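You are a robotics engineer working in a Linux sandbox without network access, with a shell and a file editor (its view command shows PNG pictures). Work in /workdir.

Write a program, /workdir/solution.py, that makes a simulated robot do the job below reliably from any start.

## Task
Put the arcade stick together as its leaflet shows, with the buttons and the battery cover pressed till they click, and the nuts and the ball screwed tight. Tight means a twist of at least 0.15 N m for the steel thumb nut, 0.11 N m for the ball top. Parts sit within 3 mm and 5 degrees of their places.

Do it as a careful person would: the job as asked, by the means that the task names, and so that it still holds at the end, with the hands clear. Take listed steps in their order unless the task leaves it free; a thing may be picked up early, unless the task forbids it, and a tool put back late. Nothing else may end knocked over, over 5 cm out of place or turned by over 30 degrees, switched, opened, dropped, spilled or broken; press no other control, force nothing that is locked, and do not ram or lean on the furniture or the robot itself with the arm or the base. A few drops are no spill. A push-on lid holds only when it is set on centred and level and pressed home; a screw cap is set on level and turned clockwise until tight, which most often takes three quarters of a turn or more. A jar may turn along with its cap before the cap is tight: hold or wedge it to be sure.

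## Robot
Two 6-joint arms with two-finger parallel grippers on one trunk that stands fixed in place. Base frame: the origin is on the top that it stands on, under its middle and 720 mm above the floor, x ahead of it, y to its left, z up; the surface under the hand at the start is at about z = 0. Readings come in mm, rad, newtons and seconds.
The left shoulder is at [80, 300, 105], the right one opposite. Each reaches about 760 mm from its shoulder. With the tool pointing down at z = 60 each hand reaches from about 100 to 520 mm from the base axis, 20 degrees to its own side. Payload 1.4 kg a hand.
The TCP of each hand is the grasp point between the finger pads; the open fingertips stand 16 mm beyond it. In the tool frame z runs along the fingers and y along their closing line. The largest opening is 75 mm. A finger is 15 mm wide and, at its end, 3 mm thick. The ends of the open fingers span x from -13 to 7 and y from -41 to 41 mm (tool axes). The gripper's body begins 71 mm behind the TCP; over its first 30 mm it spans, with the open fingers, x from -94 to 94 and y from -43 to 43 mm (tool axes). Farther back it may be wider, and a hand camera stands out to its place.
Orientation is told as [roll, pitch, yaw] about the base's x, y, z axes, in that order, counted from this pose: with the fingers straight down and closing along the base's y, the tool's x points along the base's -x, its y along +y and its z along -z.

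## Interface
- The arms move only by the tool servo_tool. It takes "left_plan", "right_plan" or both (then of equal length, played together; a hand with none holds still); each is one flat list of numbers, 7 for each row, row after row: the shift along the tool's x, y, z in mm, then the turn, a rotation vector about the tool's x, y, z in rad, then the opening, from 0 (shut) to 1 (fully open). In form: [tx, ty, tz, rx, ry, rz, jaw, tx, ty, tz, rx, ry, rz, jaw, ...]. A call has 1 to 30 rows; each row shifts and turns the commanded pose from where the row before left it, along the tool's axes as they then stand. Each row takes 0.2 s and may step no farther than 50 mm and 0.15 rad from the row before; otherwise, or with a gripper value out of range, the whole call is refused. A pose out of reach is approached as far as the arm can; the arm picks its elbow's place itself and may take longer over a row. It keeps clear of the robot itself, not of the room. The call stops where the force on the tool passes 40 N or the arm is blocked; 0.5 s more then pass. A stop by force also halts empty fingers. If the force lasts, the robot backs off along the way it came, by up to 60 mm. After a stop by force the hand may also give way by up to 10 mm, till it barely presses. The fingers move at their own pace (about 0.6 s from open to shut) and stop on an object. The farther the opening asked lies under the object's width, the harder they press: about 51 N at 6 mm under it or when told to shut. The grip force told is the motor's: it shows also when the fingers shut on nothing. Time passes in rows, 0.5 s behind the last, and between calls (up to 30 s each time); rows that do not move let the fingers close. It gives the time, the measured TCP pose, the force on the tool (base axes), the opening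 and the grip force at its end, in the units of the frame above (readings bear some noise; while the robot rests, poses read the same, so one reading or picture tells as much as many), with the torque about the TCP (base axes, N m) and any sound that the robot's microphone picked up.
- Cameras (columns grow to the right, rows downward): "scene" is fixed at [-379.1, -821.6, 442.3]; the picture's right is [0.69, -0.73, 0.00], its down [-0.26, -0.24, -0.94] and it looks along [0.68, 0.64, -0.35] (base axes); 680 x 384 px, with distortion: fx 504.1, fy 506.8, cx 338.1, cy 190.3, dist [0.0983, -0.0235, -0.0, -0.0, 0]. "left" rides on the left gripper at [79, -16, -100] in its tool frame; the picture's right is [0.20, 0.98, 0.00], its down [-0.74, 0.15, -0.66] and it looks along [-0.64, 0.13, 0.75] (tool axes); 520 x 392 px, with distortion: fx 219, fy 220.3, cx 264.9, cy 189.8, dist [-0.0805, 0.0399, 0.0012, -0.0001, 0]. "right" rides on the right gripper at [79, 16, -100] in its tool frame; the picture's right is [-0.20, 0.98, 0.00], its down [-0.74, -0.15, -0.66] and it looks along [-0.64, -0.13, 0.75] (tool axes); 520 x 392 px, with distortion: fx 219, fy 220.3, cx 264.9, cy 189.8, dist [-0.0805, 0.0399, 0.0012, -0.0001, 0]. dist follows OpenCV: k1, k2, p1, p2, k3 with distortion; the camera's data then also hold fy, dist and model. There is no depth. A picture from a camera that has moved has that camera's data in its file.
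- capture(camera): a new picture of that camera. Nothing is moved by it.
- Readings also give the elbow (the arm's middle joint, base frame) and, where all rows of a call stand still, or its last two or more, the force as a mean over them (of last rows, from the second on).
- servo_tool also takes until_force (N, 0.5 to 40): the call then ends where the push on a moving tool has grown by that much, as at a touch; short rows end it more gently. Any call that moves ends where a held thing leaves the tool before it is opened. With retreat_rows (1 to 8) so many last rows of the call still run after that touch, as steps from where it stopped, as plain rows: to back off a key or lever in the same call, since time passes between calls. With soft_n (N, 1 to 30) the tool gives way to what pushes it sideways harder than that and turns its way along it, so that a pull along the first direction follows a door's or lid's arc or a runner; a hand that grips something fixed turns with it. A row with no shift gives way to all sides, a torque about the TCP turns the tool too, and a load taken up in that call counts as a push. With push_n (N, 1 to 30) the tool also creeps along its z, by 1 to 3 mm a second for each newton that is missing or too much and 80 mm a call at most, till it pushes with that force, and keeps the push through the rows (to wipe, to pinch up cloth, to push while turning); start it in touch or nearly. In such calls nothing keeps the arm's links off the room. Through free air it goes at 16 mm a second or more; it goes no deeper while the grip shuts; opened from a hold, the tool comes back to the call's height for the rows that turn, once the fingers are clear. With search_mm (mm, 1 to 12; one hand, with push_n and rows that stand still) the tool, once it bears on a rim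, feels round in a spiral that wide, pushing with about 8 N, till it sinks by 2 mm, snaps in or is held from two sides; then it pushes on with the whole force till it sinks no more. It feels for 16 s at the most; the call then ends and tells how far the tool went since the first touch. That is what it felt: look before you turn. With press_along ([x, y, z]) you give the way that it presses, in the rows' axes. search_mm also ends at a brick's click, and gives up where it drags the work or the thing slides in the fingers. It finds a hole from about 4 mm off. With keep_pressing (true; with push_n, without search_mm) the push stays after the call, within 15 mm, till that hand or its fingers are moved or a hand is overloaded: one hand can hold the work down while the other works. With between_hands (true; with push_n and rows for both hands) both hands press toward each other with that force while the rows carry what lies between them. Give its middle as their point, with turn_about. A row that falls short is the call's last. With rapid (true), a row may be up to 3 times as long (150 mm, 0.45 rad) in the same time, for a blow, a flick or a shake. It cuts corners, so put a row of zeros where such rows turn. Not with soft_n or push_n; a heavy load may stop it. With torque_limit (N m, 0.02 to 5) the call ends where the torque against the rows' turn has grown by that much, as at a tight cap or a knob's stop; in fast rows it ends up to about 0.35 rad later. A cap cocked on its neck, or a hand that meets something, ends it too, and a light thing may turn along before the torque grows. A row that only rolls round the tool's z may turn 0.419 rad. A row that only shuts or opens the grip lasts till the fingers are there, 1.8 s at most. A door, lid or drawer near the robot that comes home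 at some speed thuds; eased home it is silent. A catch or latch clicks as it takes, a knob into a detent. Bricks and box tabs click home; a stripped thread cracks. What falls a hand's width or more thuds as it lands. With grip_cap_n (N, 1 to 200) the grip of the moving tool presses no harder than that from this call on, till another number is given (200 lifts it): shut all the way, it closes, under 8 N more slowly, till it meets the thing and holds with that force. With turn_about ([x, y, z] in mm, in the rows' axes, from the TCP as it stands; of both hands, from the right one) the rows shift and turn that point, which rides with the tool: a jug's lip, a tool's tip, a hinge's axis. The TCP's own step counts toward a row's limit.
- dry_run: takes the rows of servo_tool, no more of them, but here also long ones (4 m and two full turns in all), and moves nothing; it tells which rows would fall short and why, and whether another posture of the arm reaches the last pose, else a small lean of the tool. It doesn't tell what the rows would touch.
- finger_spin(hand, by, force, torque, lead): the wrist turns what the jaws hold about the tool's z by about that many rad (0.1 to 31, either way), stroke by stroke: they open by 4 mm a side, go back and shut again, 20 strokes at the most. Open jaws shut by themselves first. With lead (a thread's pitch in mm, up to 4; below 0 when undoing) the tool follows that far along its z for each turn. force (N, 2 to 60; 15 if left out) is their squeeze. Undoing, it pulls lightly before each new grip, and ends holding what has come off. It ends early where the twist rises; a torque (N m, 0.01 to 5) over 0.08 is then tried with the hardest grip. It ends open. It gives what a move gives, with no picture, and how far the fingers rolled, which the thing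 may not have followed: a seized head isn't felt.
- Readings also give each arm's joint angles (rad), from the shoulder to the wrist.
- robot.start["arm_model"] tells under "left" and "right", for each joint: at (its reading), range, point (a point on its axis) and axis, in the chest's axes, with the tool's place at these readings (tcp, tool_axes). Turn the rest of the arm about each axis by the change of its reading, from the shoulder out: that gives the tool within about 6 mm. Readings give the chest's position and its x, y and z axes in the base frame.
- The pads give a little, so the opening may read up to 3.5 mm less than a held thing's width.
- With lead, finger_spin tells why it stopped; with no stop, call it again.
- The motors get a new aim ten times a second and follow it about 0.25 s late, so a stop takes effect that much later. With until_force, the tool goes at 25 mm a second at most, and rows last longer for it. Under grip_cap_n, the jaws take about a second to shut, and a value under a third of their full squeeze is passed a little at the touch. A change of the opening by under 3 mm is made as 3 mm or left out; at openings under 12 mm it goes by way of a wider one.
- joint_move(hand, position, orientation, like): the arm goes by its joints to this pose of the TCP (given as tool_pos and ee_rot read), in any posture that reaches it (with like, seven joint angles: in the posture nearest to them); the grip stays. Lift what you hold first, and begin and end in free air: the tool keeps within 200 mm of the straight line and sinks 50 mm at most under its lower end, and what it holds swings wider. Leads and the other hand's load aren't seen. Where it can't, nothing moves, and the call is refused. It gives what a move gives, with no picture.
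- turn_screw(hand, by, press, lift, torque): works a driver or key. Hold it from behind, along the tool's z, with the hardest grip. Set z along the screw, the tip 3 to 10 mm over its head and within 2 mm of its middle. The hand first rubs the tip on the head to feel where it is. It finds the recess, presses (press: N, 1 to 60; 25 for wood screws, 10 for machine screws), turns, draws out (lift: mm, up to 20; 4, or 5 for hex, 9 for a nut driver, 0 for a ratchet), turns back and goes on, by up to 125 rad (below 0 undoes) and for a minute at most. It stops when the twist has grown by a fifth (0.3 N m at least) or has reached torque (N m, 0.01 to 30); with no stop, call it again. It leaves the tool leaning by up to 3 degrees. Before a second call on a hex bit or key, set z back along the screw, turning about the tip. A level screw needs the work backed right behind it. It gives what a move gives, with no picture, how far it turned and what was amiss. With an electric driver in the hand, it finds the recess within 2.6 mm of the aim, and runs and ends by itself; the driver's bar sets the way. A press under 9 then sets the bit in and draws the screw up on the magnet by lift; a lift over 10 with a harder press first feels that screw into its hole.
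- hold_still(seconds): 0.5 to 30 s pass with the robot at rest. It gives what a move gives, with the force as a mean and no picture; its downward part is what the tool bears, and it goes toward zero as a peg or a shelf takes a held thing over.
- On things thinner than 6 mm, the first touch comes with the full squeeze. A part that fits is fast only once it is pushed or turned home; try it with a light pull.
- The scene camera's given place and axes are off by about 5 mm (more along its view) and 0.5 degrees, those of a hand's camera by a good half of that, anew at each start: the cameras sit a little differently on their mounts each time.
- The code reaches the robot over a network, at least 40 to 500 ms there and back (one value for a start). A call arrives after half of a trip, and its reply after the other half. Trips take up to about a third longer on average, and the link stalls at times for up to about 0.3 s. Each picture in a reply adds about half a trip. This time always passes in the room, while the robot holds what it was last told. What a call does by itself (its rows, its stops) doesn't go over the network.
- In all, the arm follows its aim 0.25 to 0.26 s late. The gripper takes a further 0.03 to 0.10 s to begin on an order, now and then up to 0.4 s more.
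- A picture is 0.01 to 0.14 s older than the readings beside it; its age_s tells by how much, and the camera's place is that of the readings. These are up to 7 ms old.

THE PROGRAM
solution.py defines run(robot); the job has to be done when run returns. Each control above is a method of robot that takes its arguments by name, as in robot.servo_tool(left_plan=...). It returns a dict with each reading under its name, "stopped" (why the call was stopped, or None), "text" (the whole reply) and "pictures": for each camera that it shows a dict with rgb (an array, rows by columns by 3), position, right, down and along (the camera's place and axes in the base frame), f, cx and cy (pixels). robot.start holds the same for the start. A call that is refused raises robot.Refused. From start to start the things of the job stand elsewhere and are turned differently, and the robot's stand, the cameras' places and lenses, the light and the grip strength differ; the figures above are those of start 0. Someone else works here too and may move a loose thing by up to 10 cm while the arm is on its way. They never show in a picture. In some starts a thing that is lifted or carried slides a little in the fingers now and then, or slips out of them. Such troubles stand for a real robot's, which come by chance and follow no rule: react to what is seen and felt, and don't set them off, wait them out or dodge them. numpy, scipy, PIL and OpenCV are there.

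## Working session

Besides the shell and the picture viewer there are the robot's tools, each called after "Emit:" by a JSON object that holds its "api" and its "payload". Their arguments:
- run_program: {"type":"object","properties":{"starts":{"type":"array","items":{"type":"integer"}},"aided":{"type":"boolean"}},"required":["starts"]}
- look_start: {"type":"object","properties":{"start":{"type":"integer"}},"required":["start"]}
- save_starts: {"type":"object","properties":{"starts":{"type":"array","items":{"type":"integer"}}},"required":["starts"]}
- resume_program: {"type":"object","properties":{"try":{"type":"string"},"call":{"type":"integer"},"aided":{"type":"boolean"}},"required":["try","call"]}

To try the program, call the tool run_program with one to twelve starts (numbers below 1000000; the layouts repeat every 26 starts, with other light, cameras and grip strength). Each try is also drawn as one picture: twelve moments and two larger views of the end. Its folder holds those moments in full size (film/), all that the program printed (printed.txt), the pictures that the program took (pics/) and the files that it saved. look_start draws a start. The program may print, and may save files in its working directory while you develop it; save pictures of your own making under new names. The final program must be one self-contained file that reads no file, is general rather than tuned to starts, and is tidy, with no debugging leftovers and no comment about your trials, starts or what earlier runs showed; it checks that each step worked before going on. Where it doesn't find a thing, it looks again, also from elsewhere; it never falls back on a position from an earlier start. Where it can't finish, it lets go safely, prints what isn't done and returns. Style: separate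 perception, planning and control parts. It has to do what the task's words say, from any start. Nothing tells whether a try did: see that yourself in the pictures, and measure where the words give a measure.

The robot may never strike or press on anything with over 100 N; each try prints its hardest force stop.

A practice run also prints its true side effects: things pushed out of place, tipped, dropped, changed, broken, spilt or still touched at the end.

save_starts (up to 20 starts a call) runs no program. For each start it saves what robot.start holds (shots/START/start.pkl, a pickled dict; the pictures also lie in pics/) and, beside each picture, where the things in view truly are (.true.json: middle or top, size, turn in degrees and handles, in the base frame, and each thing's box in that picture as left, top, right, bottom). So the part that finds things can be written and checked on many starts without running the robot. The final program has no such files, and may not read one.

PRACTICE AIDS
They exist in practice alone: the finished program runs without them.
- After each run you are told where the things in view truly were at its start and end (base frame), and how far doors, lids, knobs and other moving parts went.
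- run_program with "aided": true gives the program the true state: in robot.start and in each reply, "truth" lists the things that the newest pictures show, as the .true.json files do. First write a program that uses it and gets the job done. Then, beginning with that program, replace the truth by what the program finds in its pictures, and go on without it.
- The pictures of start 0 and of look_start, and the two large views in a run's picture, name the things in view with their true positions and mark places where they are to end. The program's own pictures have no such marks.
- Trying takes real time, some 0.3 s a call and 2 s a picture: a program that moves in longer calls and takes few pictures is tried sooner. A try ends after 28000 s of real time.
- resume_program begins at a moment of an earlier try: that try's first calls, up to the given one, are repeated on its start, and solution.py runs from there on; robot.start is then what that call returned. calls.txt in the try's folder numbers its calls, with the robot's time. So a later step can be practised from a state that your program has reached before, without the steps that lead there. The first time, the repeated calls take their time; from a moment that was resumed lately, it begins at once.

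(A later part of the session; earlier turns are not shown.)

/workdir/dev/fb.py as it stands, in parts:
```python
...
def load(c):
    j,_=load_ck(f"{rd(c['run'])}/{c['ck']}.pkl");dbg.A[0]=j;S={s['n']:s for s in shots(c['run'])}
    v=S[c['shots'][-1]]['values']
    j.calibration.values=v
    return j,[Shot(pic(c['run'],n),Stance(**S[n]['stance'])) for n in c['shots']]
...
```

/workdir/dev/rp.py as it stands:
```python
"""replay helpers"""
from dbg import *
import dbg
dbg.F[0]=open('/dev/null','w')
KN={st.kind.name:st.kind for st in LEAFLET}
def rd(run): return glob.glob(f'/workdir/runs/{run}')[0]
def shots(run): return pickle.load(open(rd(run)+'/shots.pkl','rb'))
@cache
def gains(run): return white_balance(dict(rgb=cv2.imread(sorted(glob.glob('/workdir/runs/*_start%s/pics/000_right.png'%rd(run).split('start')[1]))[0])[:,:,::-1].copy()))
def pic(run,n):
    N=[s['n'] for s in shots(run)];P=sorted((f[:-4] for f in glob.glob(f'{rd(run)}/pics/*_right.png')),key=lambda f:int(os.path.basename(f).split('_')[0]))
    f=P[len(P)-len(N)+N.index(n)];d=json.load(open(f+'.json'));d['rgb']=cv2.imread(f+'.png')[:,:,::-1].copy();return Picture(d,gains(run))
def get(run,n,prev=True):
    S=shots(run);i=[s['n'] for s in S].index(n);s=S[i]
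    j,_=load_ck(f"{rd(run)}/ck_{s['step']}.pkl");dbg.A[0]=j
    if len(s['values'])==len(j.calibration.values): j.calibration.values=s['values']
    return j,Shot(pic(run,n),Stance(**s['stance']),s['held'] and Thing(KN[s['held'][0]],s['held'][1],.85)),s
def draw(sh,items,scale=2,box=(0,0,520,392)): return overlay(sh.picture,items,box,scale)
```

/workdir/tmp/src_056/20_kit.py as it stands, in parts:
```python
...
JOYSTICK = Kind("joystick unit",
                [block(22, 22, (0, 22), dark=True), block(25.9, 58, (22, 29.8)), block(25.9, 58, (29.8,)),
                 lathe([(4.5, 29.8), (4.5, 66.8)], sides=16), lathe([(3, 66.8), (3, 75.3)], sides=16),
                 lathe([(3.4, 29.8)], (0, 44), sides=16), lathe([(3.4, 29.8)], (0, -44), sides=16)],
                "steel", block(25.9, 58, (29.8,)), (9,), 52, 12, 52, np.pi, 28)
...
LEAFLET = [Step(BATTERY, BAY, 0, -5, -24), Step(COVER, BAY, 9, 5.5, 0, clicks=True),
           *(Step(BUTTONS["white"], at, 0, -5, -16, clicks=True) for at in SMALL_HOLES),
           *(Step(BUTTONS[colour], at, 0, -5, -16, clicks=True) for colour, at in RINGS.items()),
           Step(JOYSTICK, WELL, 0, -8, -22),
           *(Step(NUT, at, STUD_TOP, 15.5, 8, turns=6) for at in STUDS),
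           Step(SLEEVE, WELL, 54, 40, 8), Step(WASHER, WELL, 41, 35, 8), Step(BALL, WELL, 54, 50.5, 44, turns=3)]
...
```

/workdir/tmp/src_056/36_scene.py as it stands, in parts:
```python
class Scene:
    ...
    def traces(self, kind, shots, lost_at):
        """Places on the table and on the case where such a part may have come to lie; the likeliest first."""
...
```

```bash
cd /workdir/dev && cat > t63.py <<'E'
"""sweep benchmark: rank of the true place among the traces"""
from fb import *
import multiprocessing as mp
if len(sys.argv)>1: exec(open(sys.argv[1]).read())
def one(c):
    j,sh=load(c);kind=LEAFLET[c['step']].kind;t0=time.time()
    P=j.scene.traces(kind,sh,j.arm.tool);d=np.array([np.linalg.norm(p[:2,3]-c['at'][:2]) for p in P])
    hit=np.flatnonzero(d<(45 if kind is JOYSTICK else 30))
    return c,(hit[0] if len(hit) else None),len(P),(P[hit[0]][:3,3]-c['at']).round() if len(hit) else d.min(initial=999).round(),time.time()-t0
if __name__=='__main__':
    C=sorted((c for c in pickle.load(open('/workdir/tmp/fb.pkl','rb')) if c['what']=='sweep' and len(c['shots'])==10),key=lambda c:c['step'])
    R=mp.Pool(2).map(one,C,1)
    for c,r,n,d,t in R:
        if r!=0: print(c['run'],c['ck'],LEAFLET[c['step']].kind.name,c['at'].round(),c['tilt'],'rank',r,'of',n,d)
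    print('first',sum(r[1]==0 for r in R),'top3',sum(r[1] is not None and r[1]<3 for r in R),'top6',sum(r[1] is not None and r[1]<6 for r in R),'of',len(R),'mean n',np.mean([r[2] for r in R]).round(1),'t',np.mean([r[4] for r in R]).round(1))
E
time OMP_NUM_THREADS=1 python t63.py
```

```text
041_start3 ck_r3 battery pack [ 225. -592.   15.] 90 rank None of 0 999.0
045_start115 ck_r3 battery pack [ -26. -104.   15.] 90 rank None of 0 999.0
045_start115 ck_r4 battery pack [ -35. -102.   15.] 90 rank None of 0 999.0
041_start13 ck_r1 battery cover [ 117. -253.   20.] 113 rank None of 12 33.0
041_start10 ck_r1 white button [ 476. -304.   14.] 180 rank None of 2 505.0
041_start5 ck_r1 white button [ 330. -416.   14.] 0 rank None of 4 79.0
041_start13 ck_r2 white button [231. -98.  14.] 180 rank 3 of 4 [ -9.  -6. -14.]
041_start13 ck_r3 green button [ 460. -482.   16.] 80 rank None of 1 54.0
045_start112 ck_r2 orange button [ 522. -217.   23.] 109 rank None of 0 999.0
041_start2 ck_r2 joystick unit [ 276. -119.   75.] 78 rank 1 of 6 [ 33.  12. -29.]
041_start3 ck_r4 joystick unit [ 452. -144.   38.] 0 rank 1 of 11 [ 13. -26. -38.]
045_start119 ck_r1 joystick unit [ 322. -132.   84.] 0 rank 1 of 5 [-40.  13. -38.]
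052_start272 ck_r1 joystick unit [ 420. -181.   38.] 0 rank None of 5 120.0
041_start10 ck_r5 thumb nut [ 249. -274.   11.] 90 rank 2 of 6 [  0.   5. -11.]
041_start7 ck_r4 thumb nut [181.  55.  11.] 90 rank 2 of 9 [  2.   9. -11.]
041_start9 ck_r4 thumb nut [372. -21.   5.] 0 rank 1 of 8 [-0.  1. -5.]
045_start108 ck_r3 thumb nut [304.  14.  11.] 90 rank 3 of 9 [  2.   8. -11.]
045_start122 ck_r2 shaft sleeve [91. 38.  8.] 90 rank None of 1 299.0
045_start128 ck_r8 dust washer [342. -56.  87.] 33 rank None of 4 224.0
041_start12 ck_r2 ball top [521.  75.  16.] 135 rank None of 1 380.0
first 61 top3 67 top6 69 of 81 mean n 3.0 t 2.6
real	1m58.186s
user	3m47.744s
sys	0m2.215s
```

```bash
cd /workdir/dev && cat > t64.py <<'E'
from fb import *
C=sorted((c for c in pickle.load(open('/workdir/tmp/fb.pkl','rb')) if c['what']=='near'),key=lambda c:c['step'])
ok=0;neg=[]
for i,c in enumerate(C):
    m=re.search(r'-> \[(.*?)\] tilt (\d+) s ([\d.]+)',c['line']);at=np.array(m[1].split(),float);tilt=float(m[2]);s=float(m[3])
    d=np.linalg.norm(c['place'][:2]-c['at'][:2])
    if d>=70: neg.append(s);continue
    name=LEAFLET[c['step']].kind.name
    e=np.linalg.norm(at-c['at']);te=abs(tilt-c['tilt'])
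    if name=='thumb nut': te=min(te,abs(180-tilt-c['tilt']))
    if e<6 and te<15 and s>0.73: ok+=1
    else: print(i,c['run'],c['ck'],name,c['at'].round(),c['tilt'],'place off %.0f z%d'%(d,c['place'][2]),'| err %.0f tilt %.0f s %.2f'%(e,tilt,s),len(c['shots']))
print(ok,np.sort(neg)[::-1][:15])
E
OMP_NUM_THREADS=1 python t64.py
```

```text
11 045_start115 ck_r2 battery pack [ -26. -104.   15.] 90 place off 26 z0 | err 13 tilt 152 s 0.67 4
15 053_start312 ck_r1 battery pack [322.   6.  17.] 0 place off 6 z0 | err 34 tilt 149 s 0.21 4
26 041_start2 ck_r1 battery cover [ 211. -116.   53.] 0 place off 27 z0 | err 27 tilt 72 s 0.60 4
35 041_start9 ck_r1 white button [ 336. -282.   60.] 0 place off 26 z0 | err 49 tilt 30 s 0.00 4
36 045_start108 ck_r1 white button [ 312. -287.   54.] 40 place off 3 z46 | err 11 tilt 91 s 0.62 4
42 041_start0 ck_r2 white button [ 427. -541.   15.] 121 place off 20 z0 | err 7 tilt 119 s 0.88 4
55 045_start118 ck_r1 white button [ 355. -322.   46.] 0 place off 3 z46 | err 18 tilt 111 s 0.48 4
58 045_start128 ck_r2 white button [ 369. -560.   14.] 80 place off 24 z0 | err 1 tilt 79 s 0.72 4
65 041_start13 ck_r3 green button [ 521. -226.   14.] 177 place off 12 z0 | err 2 tilt 147 s 0.76 4
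66 041_start13 ck_r3 green button [ 460. -482.   16.] 80 place off 17 z0 | err 42 tilt 167 s 0.36 4
67 041_start13 ck_r3 green button [ 460. -482.   16.] 80 place off 53 z0 | err 57 tilt 82 s 0.91 4
81 045_start112 ck_r1 red button [ 308. -349.   14.] 180 place off 11 z0 | err 3 tilt 150 s 0.76 4
93 045_start123 ck_r1 purple button [ 212. -249.   50.] 48 place off 4 z46 | err 15 tilt 102 s 0.54 4
94 045_start128 ck_r4 purple button [ 290. -238.   53.] 29 place off 3 z46 | err 4 tilt 8 s 0.57 4
97 041_start5 ck_r5 orange button [ 233. -130.   38.] 80 place off 7 z46 | err 35 tilt 105 s 0.50 4
108 041_start2 ck_r2 joystick unit [ 276. -119.   75.] 78 place off 34 z46 | err 5 tilt 88 s 0.61 4
109 041_start2 ck_r2 joystick unit [ 276. -119.   75.] 78 place off 52 z46 | err 30 tilt 105 s 0.47 4
111 041_start3 ck_r4 joystick unit [ 452. -144.   38.] 0 place off 46 z0 | err 18 tilt 0 s 0.47 4
116 045_start119 ck_r1 joystick unit [ 322. -132.   84.] 0 place off 57 z0 | err 52 tilt 120 s 0.33 4
117 045_start119 ck_r1 joystick unit [ 322. -132.   84.] 0 place off 42 z46 | err 44 tilt 0 s 0.49 4
124 045_start128 ck_r7 joystick unit [ 496. -153.   38.] 0 place off 44 z0 | err 17 tilt 0 s 0.52 4
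134 041_start10 ck_r5 thumb nut [ 249. -274.   11.] 90 place off 5 z0 | err 3 tilt 106 s 0.64 4
160 045_start125 ck_r4 shaft sleeve [ 232. -114.   71.] 0 place off 1 z46 | err 7 tilt 1 s 0.80 4
162 045_start122 ck_r4 dust washer [231. -12.   6.] 180 place off 10 z0 | err 8 tilt 3 s 0.72 4
98 [0.6  0.57 0.56 0.56 0.52 0.51 0.5  0.5  0.5  0.49 0.49 0.49 0.46 0.45 0.45]
```

```bash
cd /workdir && cmp solution.py tmp/solution_057.py && echo same && wc -l solution.py && ls src dev | head -150
```

```text
same
1964 solution.py
dev:
__pycache__
ba0.py
ba1.py
ba2.py
build.sh
cal1.py
cam0.py
cv.py
dbg.py
drop.py
exp0.py
fall.py
fb.py
fing.py
fl.py
fo.py
geo1.py
guard.py
hv.py
hx.py
id1.py
kin.py
kin0.py
lib.py
mont.py
noise.py
ov.py
rp.py
shp.py
sm.py
sub.py
t1.py
t10.py
t11.py
t12.py
t13.py
t14.py
t15.py
t16.py
t17.py
t18.py
t19.py
t2.py
t20.py
t21.py
t22.py
t23.py
t24.py
t25.py
t26.py
t27.py
t3.py
t30.py
t31.py
t32.py
t33.py
t34.py
t35.py
t36.py
t37.py
t38.py
t39.py
t4.py
t40.py
t41.py
t42.py
t43.py
t44.py
t45.py
t46.py
t47.py
t48.py
t49.py
t5.py
t50.py
t51.py
t52.py
t53.py
t54.py
t55.py
t56.py
t57.py
t58.py
t6.py
t60.py
t61.py
t62.py
t63.py
t64.py
t7.py
t8.py
t9.py
v1.py

src:
00_head.py
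10_geometry.py
20_kit.py
30_outline.py
32_calibration.py
34_finder.py
35_fallen.py
36_scene.py
40_planner.py
50_arm.py
55_hand.py
60_job.py
```

```bash
cd /workdir && cat src/35_fallen.py && cat dev/fb.py dev/t63.py dev/t64.py
```

```text
class Sighting:
    """Finds the pose of a part that may lie any way up, from several views of it."""
    SHIFTS = np.array([(x, y, 0.0) for x, y in product(range(-28, 29, 2), repeat=2) if np.hypot(x, y) < 29])
    VIEW_NOISE = spread(0.5, 0.5)

    def __init__(self, kind, views):
        self.kind, self.views = kind, views
        self.skin = np.vstack([piece.skin for piece in kind.solids])
        self.dark = np.concatenate([np.full(len(piece.skin), piece.dark) for piece in kind.solids])
        self.paints = [cv2.merge([cv2.GaussianBlur(view.picture.painted(paint) / np.float32(255), (0, 0), 1.5)
                                  for paint in (kind.paint, "black")]) for view in views]

    def _lying(self, place):
        """The part every way up, with its lowest point on the floor of a place."""
        for tilt, spin in product(np.arange(0, 181, 15) * DEG, (0, np.pi / 2) if self.kind.period else (0,)):
            count = 24 if self.kind.period else int(1.5 + 23 * np.sin(tilt))
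            pose = self.kind.resting(turn(1, tilt) @ turn(2, spin))
            yield from place @ turn(2, np.arange(count) * 2 * np.pi / count) @ pose

    def _likeness(self, pose, shifts):
        """How well paints and edges speak for a pose, at each of some shifts."""
        def shifted(points):
            return view.picture.pixels(carry(view.back @ pose, points) + (shifts @ view.camera[:3, :3])[:, None])
        total = np.zeros(len(shifts))
        for view, paints in zip(self.views, self.paints):
            eye = carry(inverse(pose), view.camera[:3, 3])
            turned_away = np.any([piece.hides(eye, self.skin, -0.15) for piece in self.kind.solids], 0)
            shown = np.flatnonzero(~turned_away & (view.sight(carry(pose, self.skin))[1] > 0))
            rim, _, normals = view.picture.outline(self.kind.pieces, view.back @ pose, view.blockers)
            if len(shown) and len(rim):
                some, few = shown[::1 + len(shown) // 40], slice(None, None, 1 + len(rim) // 40)
                own, black = cv2.split(view.picture.sample(paints, shifted(self.skin[some])))
                paint = np.where(self.dark[some], black, own).mean(1)
                edges = view.picture.edge_strength(shifted(rim[few]), normals[few])
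                in_sight = view.sight(carry(pose, [0, 0, self.kind.height / 2]) + shifts)[1] > 0
                total += in_sight * (len(shown) * (paint - 0.5) + len(rim) * (edges - 0.3))
        return total

    def _refined(self, pose):
        """The part laid on the edges of all views, and the weight of what speaks for it; upright counts more."""
        to_foot = adjoint(shift(z=self.kind.height / 2))
        covariance = to_foot @ spread(1.5, 5.0) @ to_foot.T
        for view in self.views * 2:
            covariance = covariance + self.VIEW_NOISE
            fit = view.fit(self.kind.pieces, pose, covariance, 3.0)
            pose, covariance = fit.pose, np.linalg.inv(np.linalg.inv(covariance) + fit.information)
        fits = [view.fit(self.kind.pieces, pose, 2 * self.VIEW_NOISE, 2.0) for view in self.views]
        seen = sum(fit.seen for fit in fits)
        thing = Thing(self.kind, pose, sum(fit.seen * fit.support for fit in fits) / (seen + 5))
        weight = seen * (thing.score - 0.6) + 0.3 * self._likeness(pose, np.zeros((1, 3)))[0]
        return weight * (1.25 if thing.stands else 1.0), thing

    def near(self, place):
        """The part as it most likely lies near a place."""
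        scored = sorted(((self._likeness(pose, self.SHIFTS), pose) for pose in self._lying(place)),
                        key=lambda pair: -pair[0].max())
        guesses = [shift(*self.SHIFTS[scores.argmax()]) @ pose for scores, pose in scored]
        standing = next(pose for pose in guesses if tilt_of(pose) < DEG)
        return max(map(self._refined, guesses[:20] + [standing]), key=lambda pair: pair[0])[1]
"""benchmark of fallen parts"""
from rp import *
def index():
    out=[]
    for f in sorted(glob.glob('/workdir/runs/0[456]*/debug.txt')):
        run=f.split('/')[-2]
        if not os.path.exists(f.replace('debug.txt','first_views.pkl')): continue
        ck=None;truth=[];recent=[];sweep=None;dirty=False
        for l in open(f):
            if l.startswith('==='): step=int(l.split()[1]);name=LEAFLET[step].kind.name
            if m:=re.match(r'CHECKPOINT (\S+)',l): ck=m[1];recent=[]
            if m:=re.match(r'  shot #(\d+)',l): recent.append(int(m[1]))
            if 'TRUTH' in l:
                T=eval(l[l.index('['):]);truth=T if 'scene' in l else truth+[t for t in T if not any(t[0]==u[0] and np.abs(np.subtract(t[1],u[1])).max()<3 for u in truth)]
                dirty=False
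            if 'FALL waist' in l or 'grasp at' in l: dirty=True
            if 'FALL traces' in l and not dirty: out.append(dict(what='sweep',run=run,ck=ck,step=step,shots=recent[-10:],truth=truth))
            if (m:=re.match(r'  FALL near \[(.*?)\] views (\d)',l)) and not dirty:
                out.append(dict(what='near',run=run,ck=ck,step=step,shots=recent[-int(m[2]):],truth=truth,place=np.array(m[1].split(),float),line=l.strip()))
    return out
def load(c):
    j,_=load_ck(f"{rd(c['run'])}/{c['ck']}.pkl");dbg.A[0]=j;S={s['n']:s for s in shots(c['run'])}
    v=S[c['shots'][-1]]['values']
    j.calibration.values=v
    return j,[Shot(pic(c['run'],n),Stance(**S[n]['stance'])) for n in c['shots']]
def truth_pose(c,j):
    """centre in my world, tilt"""
    kind=LEAFLET[c['step']].kind;case=[t for t in c['truth'] if 'case' in t[0]]
    if not case: return None
    M=j.calibration.case()@inverse(upright(*case[0][1][:2],46,case[0][3]*DEG))
    w=kind.name.split();key='nut' if 'nut' in w else 'cover' if 'cover' in w else 'pack' if 'pack' in w else w[0]
    C=[(carry(M,t[1]),t[4]) for t in c['truth'] if key in t[0]]
    known=[carry(t.pose,[0,0,kind.height/2]) for t in j.scene.loose if t.kind is kind]+[carry(j.calibration.case()@t.pose,[0,0,kind.height/2]) for t in j.scene.mounted if t.kind is kind]
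    C=[x for x in C if all(np.linalg.norm(x[0]-k)>9 for k in known)]
    return C[0] if len(C)==1 else None
if __name__=='__main__':
    I=index();out=[];seen=set();cache_={}
    for c in I:
        try:
            k=(c['run'],c['ck'])
            if k not in cache_: cache_.clear();cache_[k]=load_ck(f"{rd(c['run'])}/{c['ck']}.pkl")[0]
            j=cache_[k];S={s['n']:s for s in shots(c['run'])};j.calibration.values=S[c['shots'][-1]]['values']
            t=truth_pose(c,j)
        except Exception as e: print('skip',c['run'],c['ck'],repr(e)[:80]);continue
        if t is None: continue
        c['at'],c['tilt']=t
        key=(c['what'],c['run'],c['step'],tuple((c['at']/6).round()),c['tilt'],tuple((c['place']/15).round()) if c['what']=='near' else 0)
        if key in seen or (c['run']=='053_start312' and c['ck']!='ck_r1'): continue
        seen.add(key);out.append(c)
    pickle.dump(out,open('/workdir/tmp/fb.pkl','wb'))
    near=[c for c in out if c['what']=='near'];d=np.array([np.linalg.norm(c['place'][:2]-c['at'][:2]) for c in near])
    print(len(out),'sweeps',len(out)-len(near),'near<30',(d<30).sum(),'30-70',((d>=30)&(d<70)).sum(),'far',(d>=70).sum())
"""sweep benchmark: rank of the true place among the traces"""
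from fb import *
import multiprocessing as mp
if len(sys.argv)>1: exec(open(sys.argv[1]).read())
def one(c):
    j,sh=load(c);kind=LEAFLET[c['step']].kind;t0=time.time()
    P=j.scene.traces(kind,sh,j.arm.tool);d=np.array([np.linalg.norm(p[:2,3]-c['at'][:2]) for p in P])
    hit=np.flatnonzero(d<(45 if kind is JOYSTICK else 30))
    return c,(hit[0] if len(hit) else None),len(P),(P[hit[0]][:3,3]-c['at']).round() if len(hit) else d.min(initial=999).round(),time.time()-t0
if __name__=='__main__':
    C=sorted((c for c in pickle.load(open('/workdir/tmp/fb.pkl','rb')) if c['what']=='sweep' and len(c['shots'])==10),key=lambda c:c['step'])
    R=mp.Pool(2).map(one,C,1)
    for c,r,n,d,t in R:
        if r!=0: print(c['run'],c['ck'],LEAFLET[c['step']].kind.name,c['at'].round(),c['tilt'],'rank',r,'of',n,d)
    print('first',sum(r[1]==0 for r in R),'top3',sum(r[1] is not None and r[1]<3 for r in R),'top6',sum(r[1] is not None and r[1]<6 for r in R),'of',len(R),'mean n',np.mean([r[2] for r in R]).round(1),'t',np.mean([r[4] for r in R]).round(1))
from fb import *
C=sorted((c for c in pickle.load(open('/workdir/tmp/fb.pkl','rb')) if c['what']=='near'),key=lambda c:c['step'])
ok=0;neg=[]
for i,c in enumerate(C):
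    m=re.search(r'-> \[(.*?)\] tilt (\d+) s ([\d.]+)',c['line']);at=np.array(m[1].split(),float);tilt=float(m[2]);s=float(m[3])
    d=np.linalg.norm(c['place'][:2]-c['at'][:2])
    if d>=70: neg.append(s);continue
    name=LEAFLET[c['step']].kind.name
    e=np.linalg.norm(at-c['at']);te=abs(tilt-c['tilt'])
    if name=='thumb nut': te=min(te,abs(180-tilt-c['tilt']))
    if e<6 and te<15 and s>0.73: ok+=1
    else: print(i,c['run'],c['ck'],name,c['at'].round(),c['tilt'],'place off %.0f z%d'%(d,c['place'][2]),'| err %.0f tilt %.0f s %.2f'%(e,tilt,s),len(c['shots']))
print(ok,np.sort(neg)[::-1][:15])
```

```bash
cd /workdir && cat src/60_job.py
```

```text
# ========================================================================= the job

# Where a part is tried, in turn, round the place at which its hole is seen.
PECKS = [shift(radius * np.cos(angle), radius * np.sin(angle))
         for radius, angles in ((0.0, (0, 0)), (1.2, (0, 180, 60, 240, 120, 300)), (2.4, (30, 210, 90, 270, 150, 330)))
         for angle in np.array(angles) * DEG]


class Assembly:
    """Works through the leaflet, and checks each step before the next."""

    def __init__(self, robot):
        start = robot.start
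        self.calibration = Calibration(inverse(read_tool(start)) @ read_camera(start["pictures"]["right"]))
        self.scene = Scene(self.calibration)
        self.arm = Arm(robot, self.calibration)
        self.planner = Planner(self.scene, self.arm)
        self.hand = Hand(self.arm, self.planner)
        self.todo = list(LEAFLET)

    def work(self):
        self.survey()
        while self.todo:
            self.mount(self.todo[0])
            self.todo.pop(0)

    # ------------------------------------------------------------------ looking

    def look_from(self, poses, opening=None):
        """A picture from the end of a way, or from as far as the arm gets along it."""
        with suppress(Trouble):
            self.hand.go(poses, opening=opening)
        return self.hand.shoot()

    def look_round(self):
        """Pictures from the poses of the sweep, the nearest first."""
        poses = self.planner.sweep()
        while poses:
            pose = poses.pop(np.argmin([apart(pose, self.arm.tool) for pose in poses]))
            yield self.look_from(self.planner.route(self.arm.tool, pose), 0)

    def take_stock(self, shots, least=Scene.SURE_FIT):
        """Only where the pictures show the whole table may the best of the lesser fits do."""
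        kinds = [step.kind for step in self.todo]
        self.scene.take_stock(shots, kinds[1:] if self.hand.held else kinds, least)

    def survey(self):
        """Finds the case, calibrates the hand on it, and finds the parts and the clutter round them."""
        self.hand.go([self.planner.raised(self.arm.tool, 180), self.planner.raised(hand_pose((280, -350, 0), 0), 180)])
        shots = [self.look_from([pose], 0) for pose in self.planner.sweep()]
        for shot in [shot for shot in shots if self.scene.see_case(shot) is None]:
            self.scene.see_case(shot)
        if not self.calibration.knows_case:
            raise Trouble("the case is not in sight")
        for pose, opening in self.planner.case_views():
            shots.append(self.look_from([pose], opening))
            self.scene.see_fingers(shots[-1])
            self.scene.see_case(shots[-1])
        self.take_stock(shots, Scene.FAIR_FIT)
        self.scene.map_clutter(shots)

    def locate(self, kind):
        """A loose part of this kind; if none is known, the table is searched till one shows."""
        shots, search = [], self.look_round()
        while not self.scene.known(kind):
            if len(shots) == len(SWEEP):
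                raise Lost(f"no {kind.name} stands on the table")
            shots.append(next(search))
            self.scene.see_case(shots[-1])
            self.take_stock(shots, Scene.GOOD_FIT if len(shots) == len(SWEEP) else Scene.SURE_FIT)
        return self.scene.known(kind)[0]

    def look_closely(self, kind, place):
        """A part that lies any way up near a place, or None."""
        shots = [self.look_from(self.planner.route(self.arm.tool, pose), 0) for pose in self.planner.views_of(place)]
        return self.scene.see_fallen(kind, shots, place) if len(shots) > 1 else None

    def track_down(self, kind):
        """Searches the table and the case's top for a part that has fallen."""
        lost_at, shots = self.arm.tool, list(self.look_round())
        for shot in shots:
            self.scene.see_case(shot)
        for place in self.scene.traces(kind, shots, lost_at)[:6]:
            if thing := self.look_closely(kind, place):
                return thing
        raise Trouble(f"the {kind.name} is not in sight")

    def look_again(self, was):
        """A part that has been let go. Both ends of a nut look the same, so it is taken to have turned least."""
        thing = self.look_closely(was.kind, was.upright_on()) or self.track_down(was.kind)
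        return thing.turned_over() if was.kind is NUT and thing.pose[:3, 2] @ was.pose[:3, 2] < 0 else thing

    def stays(self, thing):
        """Looks at a part again, and tells whether it is still where it was."""
        was = thing.pose
        self.take_stock([self.hand.shoot()])
        return thing in self.scene.loose and apart(thing.pose, was) < 6

    def sight_slot(self, step, must_see=False):
        """A step's place on the case's top, and the held part, as they are seen from here."""
        shot, was = self.hand.shoot(), self.calibration.case()
        case = self.scene.see_case(shot)
        if case is None and must_see and all(self.scene.see_case(shot) is None for shot in self.look_round()):
            raise Trouble("the case is not in sight")
        if apart(self.calibration.case() @ shift(*step.place), was @ shift(*step.place)) > 6:
            raise Trouble("the case has moved")
        self.hand.held = self.scene.see_held(shot)
        case = self.calibration.case() if case is None else case
        slot = case @ shift(*step.place)
        joystick = next((thing for thing in self.scene.mounted if thing.kind is JOYSTICK), None)
        if joystick and step.place == WELL:
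            slot = case @ shift(*self.scene.see_mounted(shot, case, joystick, 1.0).pose[:2, 3])
        return upright(*slot[:3, 3], yaw_of(slot))

    # ------------------------------------------------------------------ the steps

    def mount(self, step):
        """Does one step of the leaflet."""
        for _ in range(3):
            seat = self.set_in(step)
            if self.finish(step, seat):
                self.hand.rise(step.kind.rise + 12)
                self.scene.mounted.append(Thing(step.kind, upright(*step.place, step.seat)))
                return
            self.take_off(step, seat)
        raise Trouble(f"the {step.kind.name} does not get tight")

    def set_in(self, step):
        """Fetches a part and inserts it; after a mishap it tries again, with a fresh grip every other time."""
        lost = False
        for attempt in range(6):
            try:
                if lost:
                    self.stand_up(self.track_down(step.kind))
                if self.hand.held and attempt % 2 == 0:
                    self.set_down()
                if not self.hand.held:
                    self.pick(step)
                return self.insert(step)
            except Trouble as trouble:
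                print(f"Trying again: {trouble}.")
                lost = isinstance(trouble, Lost)
                self.hand.withdraw()
        raise Trouble(f"the {step.kind.name} could not be set in")

    def pick(self, step):
        kind, hand = step.kind, self.hand
        for _ in range(8):
            thing = self.locate(kind)
            try:
                grasp = self.planner.grasp(thing, step)
            except Trouble:
                self.slide_out(thing)
                continue
            hand.travel(self.planner.raised(thing.pose @ grasp, TRAVEL_HEIGHT), opening=kind.opening(grasp))
            if not self.stays(thing):
                continue
            grasp = self.planner.grasp(thing, step)
            hand.travel(shift(z=kind.rise + 10) @ thing.pose @ grasp, opening=kind.opening(grasp))
            if self.stays(thing) and self.take(thing, grasp):
                if not kind.awkward(grasp) and self.planner.placing_cost(step, hand.held.pose) < np.inf:
                    return
                self.set_down()
        raise Trouble(f"the {kind.name} could not be picked up")

    def slide_out(self, thing):
        """Slides a part that the fingers cannot get round to where they can."""
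        start, way = self.planner.drag(thing)
        self.hand.travel(shift(z=15) @ start, opening=0)
        if self.stays(thing):
            self.hand.go([shift(*share * way, -6) @ start for share in np.linspace(0, 1, 8)], pace=5.0, touching=True)
            thing.pose = shift(*0.85 * way) @ thing.pose
            self.hand.rise(30)

    def take(self, thing, grasp):
        """Comes down on a part from just above it, grips and lifts it; tells whether that worked."""
        kind, hand = thing.kind, self.hand
        hand.settle(shift(z=kind.rise + 3) @ thing.pose @ grasp, 1.8, 2.5)
        for higher in (0.0, 1.3):
            goal = shift(z=higher) @ thing.pose @ grasp
            hand.settle(goal, 1.5, 0.9, 3)
            if hand.miss(goal)[1] < 3 and hand.shut(kind, grasp):
                hand.held = self.scene.see_grasped(hand.shoot(), thing)
                self.scene.loose.remove(thing)
                self.scene.bare.append(thing.pose[:2, 3])
                hand.rise(15)
                return True
            empty = self.arm.width < 4
            self.arm.grip(kind.opening(grasp))
            if empty:
                self.scene.dismiss(thing)
                break
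        hand.rise(kind.rise + 10)
        return False

    def put_away(self):
        """Lets the held part go on a bare patch of the table; gives it as it lay when the fingers opened."""
        hand, held = self.hand, self.hand.held
        spot = self.planner.parking(held)
        hand.travel(shift(z=22) @ spot)
        hand.glide(shift(z=-5) @ spot, 4.0, touching=True)
        thing = Thing(held.kind, self.arm.tool @ held.pose)
        hand.let_go(14.0)
        hand.rise(held.kind.rise + 12)
        hand.withdraw()
        return thing

    def set_down(self):
        thing = self.put_away()
        self.scene.loose.insert(0, Thing(thing.kind, thing.upright_on()))

    def stand_up(self, thing):
        """Turns a part that has fallen over in steps till it stands."""
        hand, kind = self.hand, thing.kind
        for _ in range(6):
            if thing.stands:
                self.scene.loose.insert(0, thing)
                return
            tool, opening = self.planner.waist_grasp(thing)
            hand.travel(shift(z=45) @ tool, opening=opening)
            hand.settle(shift(z=30) @ tool, 1.8, 2.5)
            hand.settle(tool, 1.5, 1.5, 3)
            hand.take_hold(thing)
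            hand.rise(15)
            thing = self.look_again(self.put_away())
        raise Trouble(f"the {kind.name} could not be stood up")

    def insert(self, step):
        """Sets the held part in and presses it home; gives the pose of its seat in the world."""
        hand = self.hand
        yaw = self.planner.placing(step, hand.held.pose)
        slot = self.calibration.case() @ shift(*step.place)

        def tool(height):
            return slot @ upright(0, 0, height, yaw) @ inverse(hand.held.pose)
        hand.travel(self.planner.raised(tool(step.entry + 20), max(TRAVEL_HEIGHT, tool(step.entry + 20)[2, 3])))
        slot = self.sight_slot(step, must_see=True)
        hand.travel(tool(step.entry + 10))
        for peck in PECKS:
            slot = self.sight_slot(step) @ peck
            hand.settle(tool(step.entry + 4), 0.8, 2.0)
            clicks = self.arm.clicks
            if hand.feel_in(tool(step.inside)) or step.turns and not hand.comes_off():
                break
            hand.glide(tool(step.entry + 10))
        else:
            raise Trouble(f"the {step.kind.name} does not go in")
        slot = shift(*(self.arm.tool @ hand.held.pose)[:2, 3] - slot[:2, 3]) @ slot
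        if step.turns:
            return slot @ shift(z=step.seat)
        hand.glide(tool(step.seat), 6.0, touching=True)
        for force in (10, 16, 22, 28, 33) if step.clicks else (5, 10):
            hand.press(force)
            if self.arm.clicks > clicks if step.clicks else hand.miss(tool(step.seat))[1] < 2:
                return slot @ shift(z=step.seat)
        raise Trouble(f"the {step.kind.name} does not go home")

    def finish(self, step, seat):
        """Lets go of a part that has been set in, and screws it tight if it has a thread; tells whether it holds."""
        if not step.turns:
            self.hand.let_go()
            return True
        self.hand.press(4)
        self.hand.let_go(8.0)
        turns = self.hand.turn_till_tight(step.kind, *self.planner.stroke(step.kind, seat), step.turns + 4)
        if turns < 0.6 * step.turns:
            raise Trouble(f"the {step.kind.name} jams on its thread")
        return turns < np.inf

    def take_off(self, step, seat):
        """Takes a part that spins freely back to the table. A nut does so when it is upside down."""
        self.hand.take_hold(Thing(step.kind, seat))
        if not self.hand.comes_off():
            self.hand.let_go()
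            raise Trouble(f"the {step.kind.name} neither gets tight nor comes off")
        self.hand.rise(step.entry - step.seat)
        thing = self.put_away()
        self.stand_up(self.look_again(thing.turned_over() if step.kind is NUT else thing))

    def retire(self):
        """Sets down what the hand still holds, and takes the hand clear of the work."""
        with suppress(Trouble):
            if self.hand.held:
                self.set_down()
        with suppress(Trouble):
            if not self.hand.held and self.arm.width > self.arm.opening + 2:
                self.hand.let_go()
            self.hand.travel(self.planner.raised(hand_pose((280, -380, 0), 0), 170))


def run(robot):
    assembly = Assembly(robot)
    try:
        assembly.work()
        print("The arcade stick is put together.")
    except (Trouble, robot.Refused) as trouble:
        print(f"Stopped: {trouble}. Not done: {', '.join(step.kind.name for step in assembly.todo)}.")
    assembly.retire()
```

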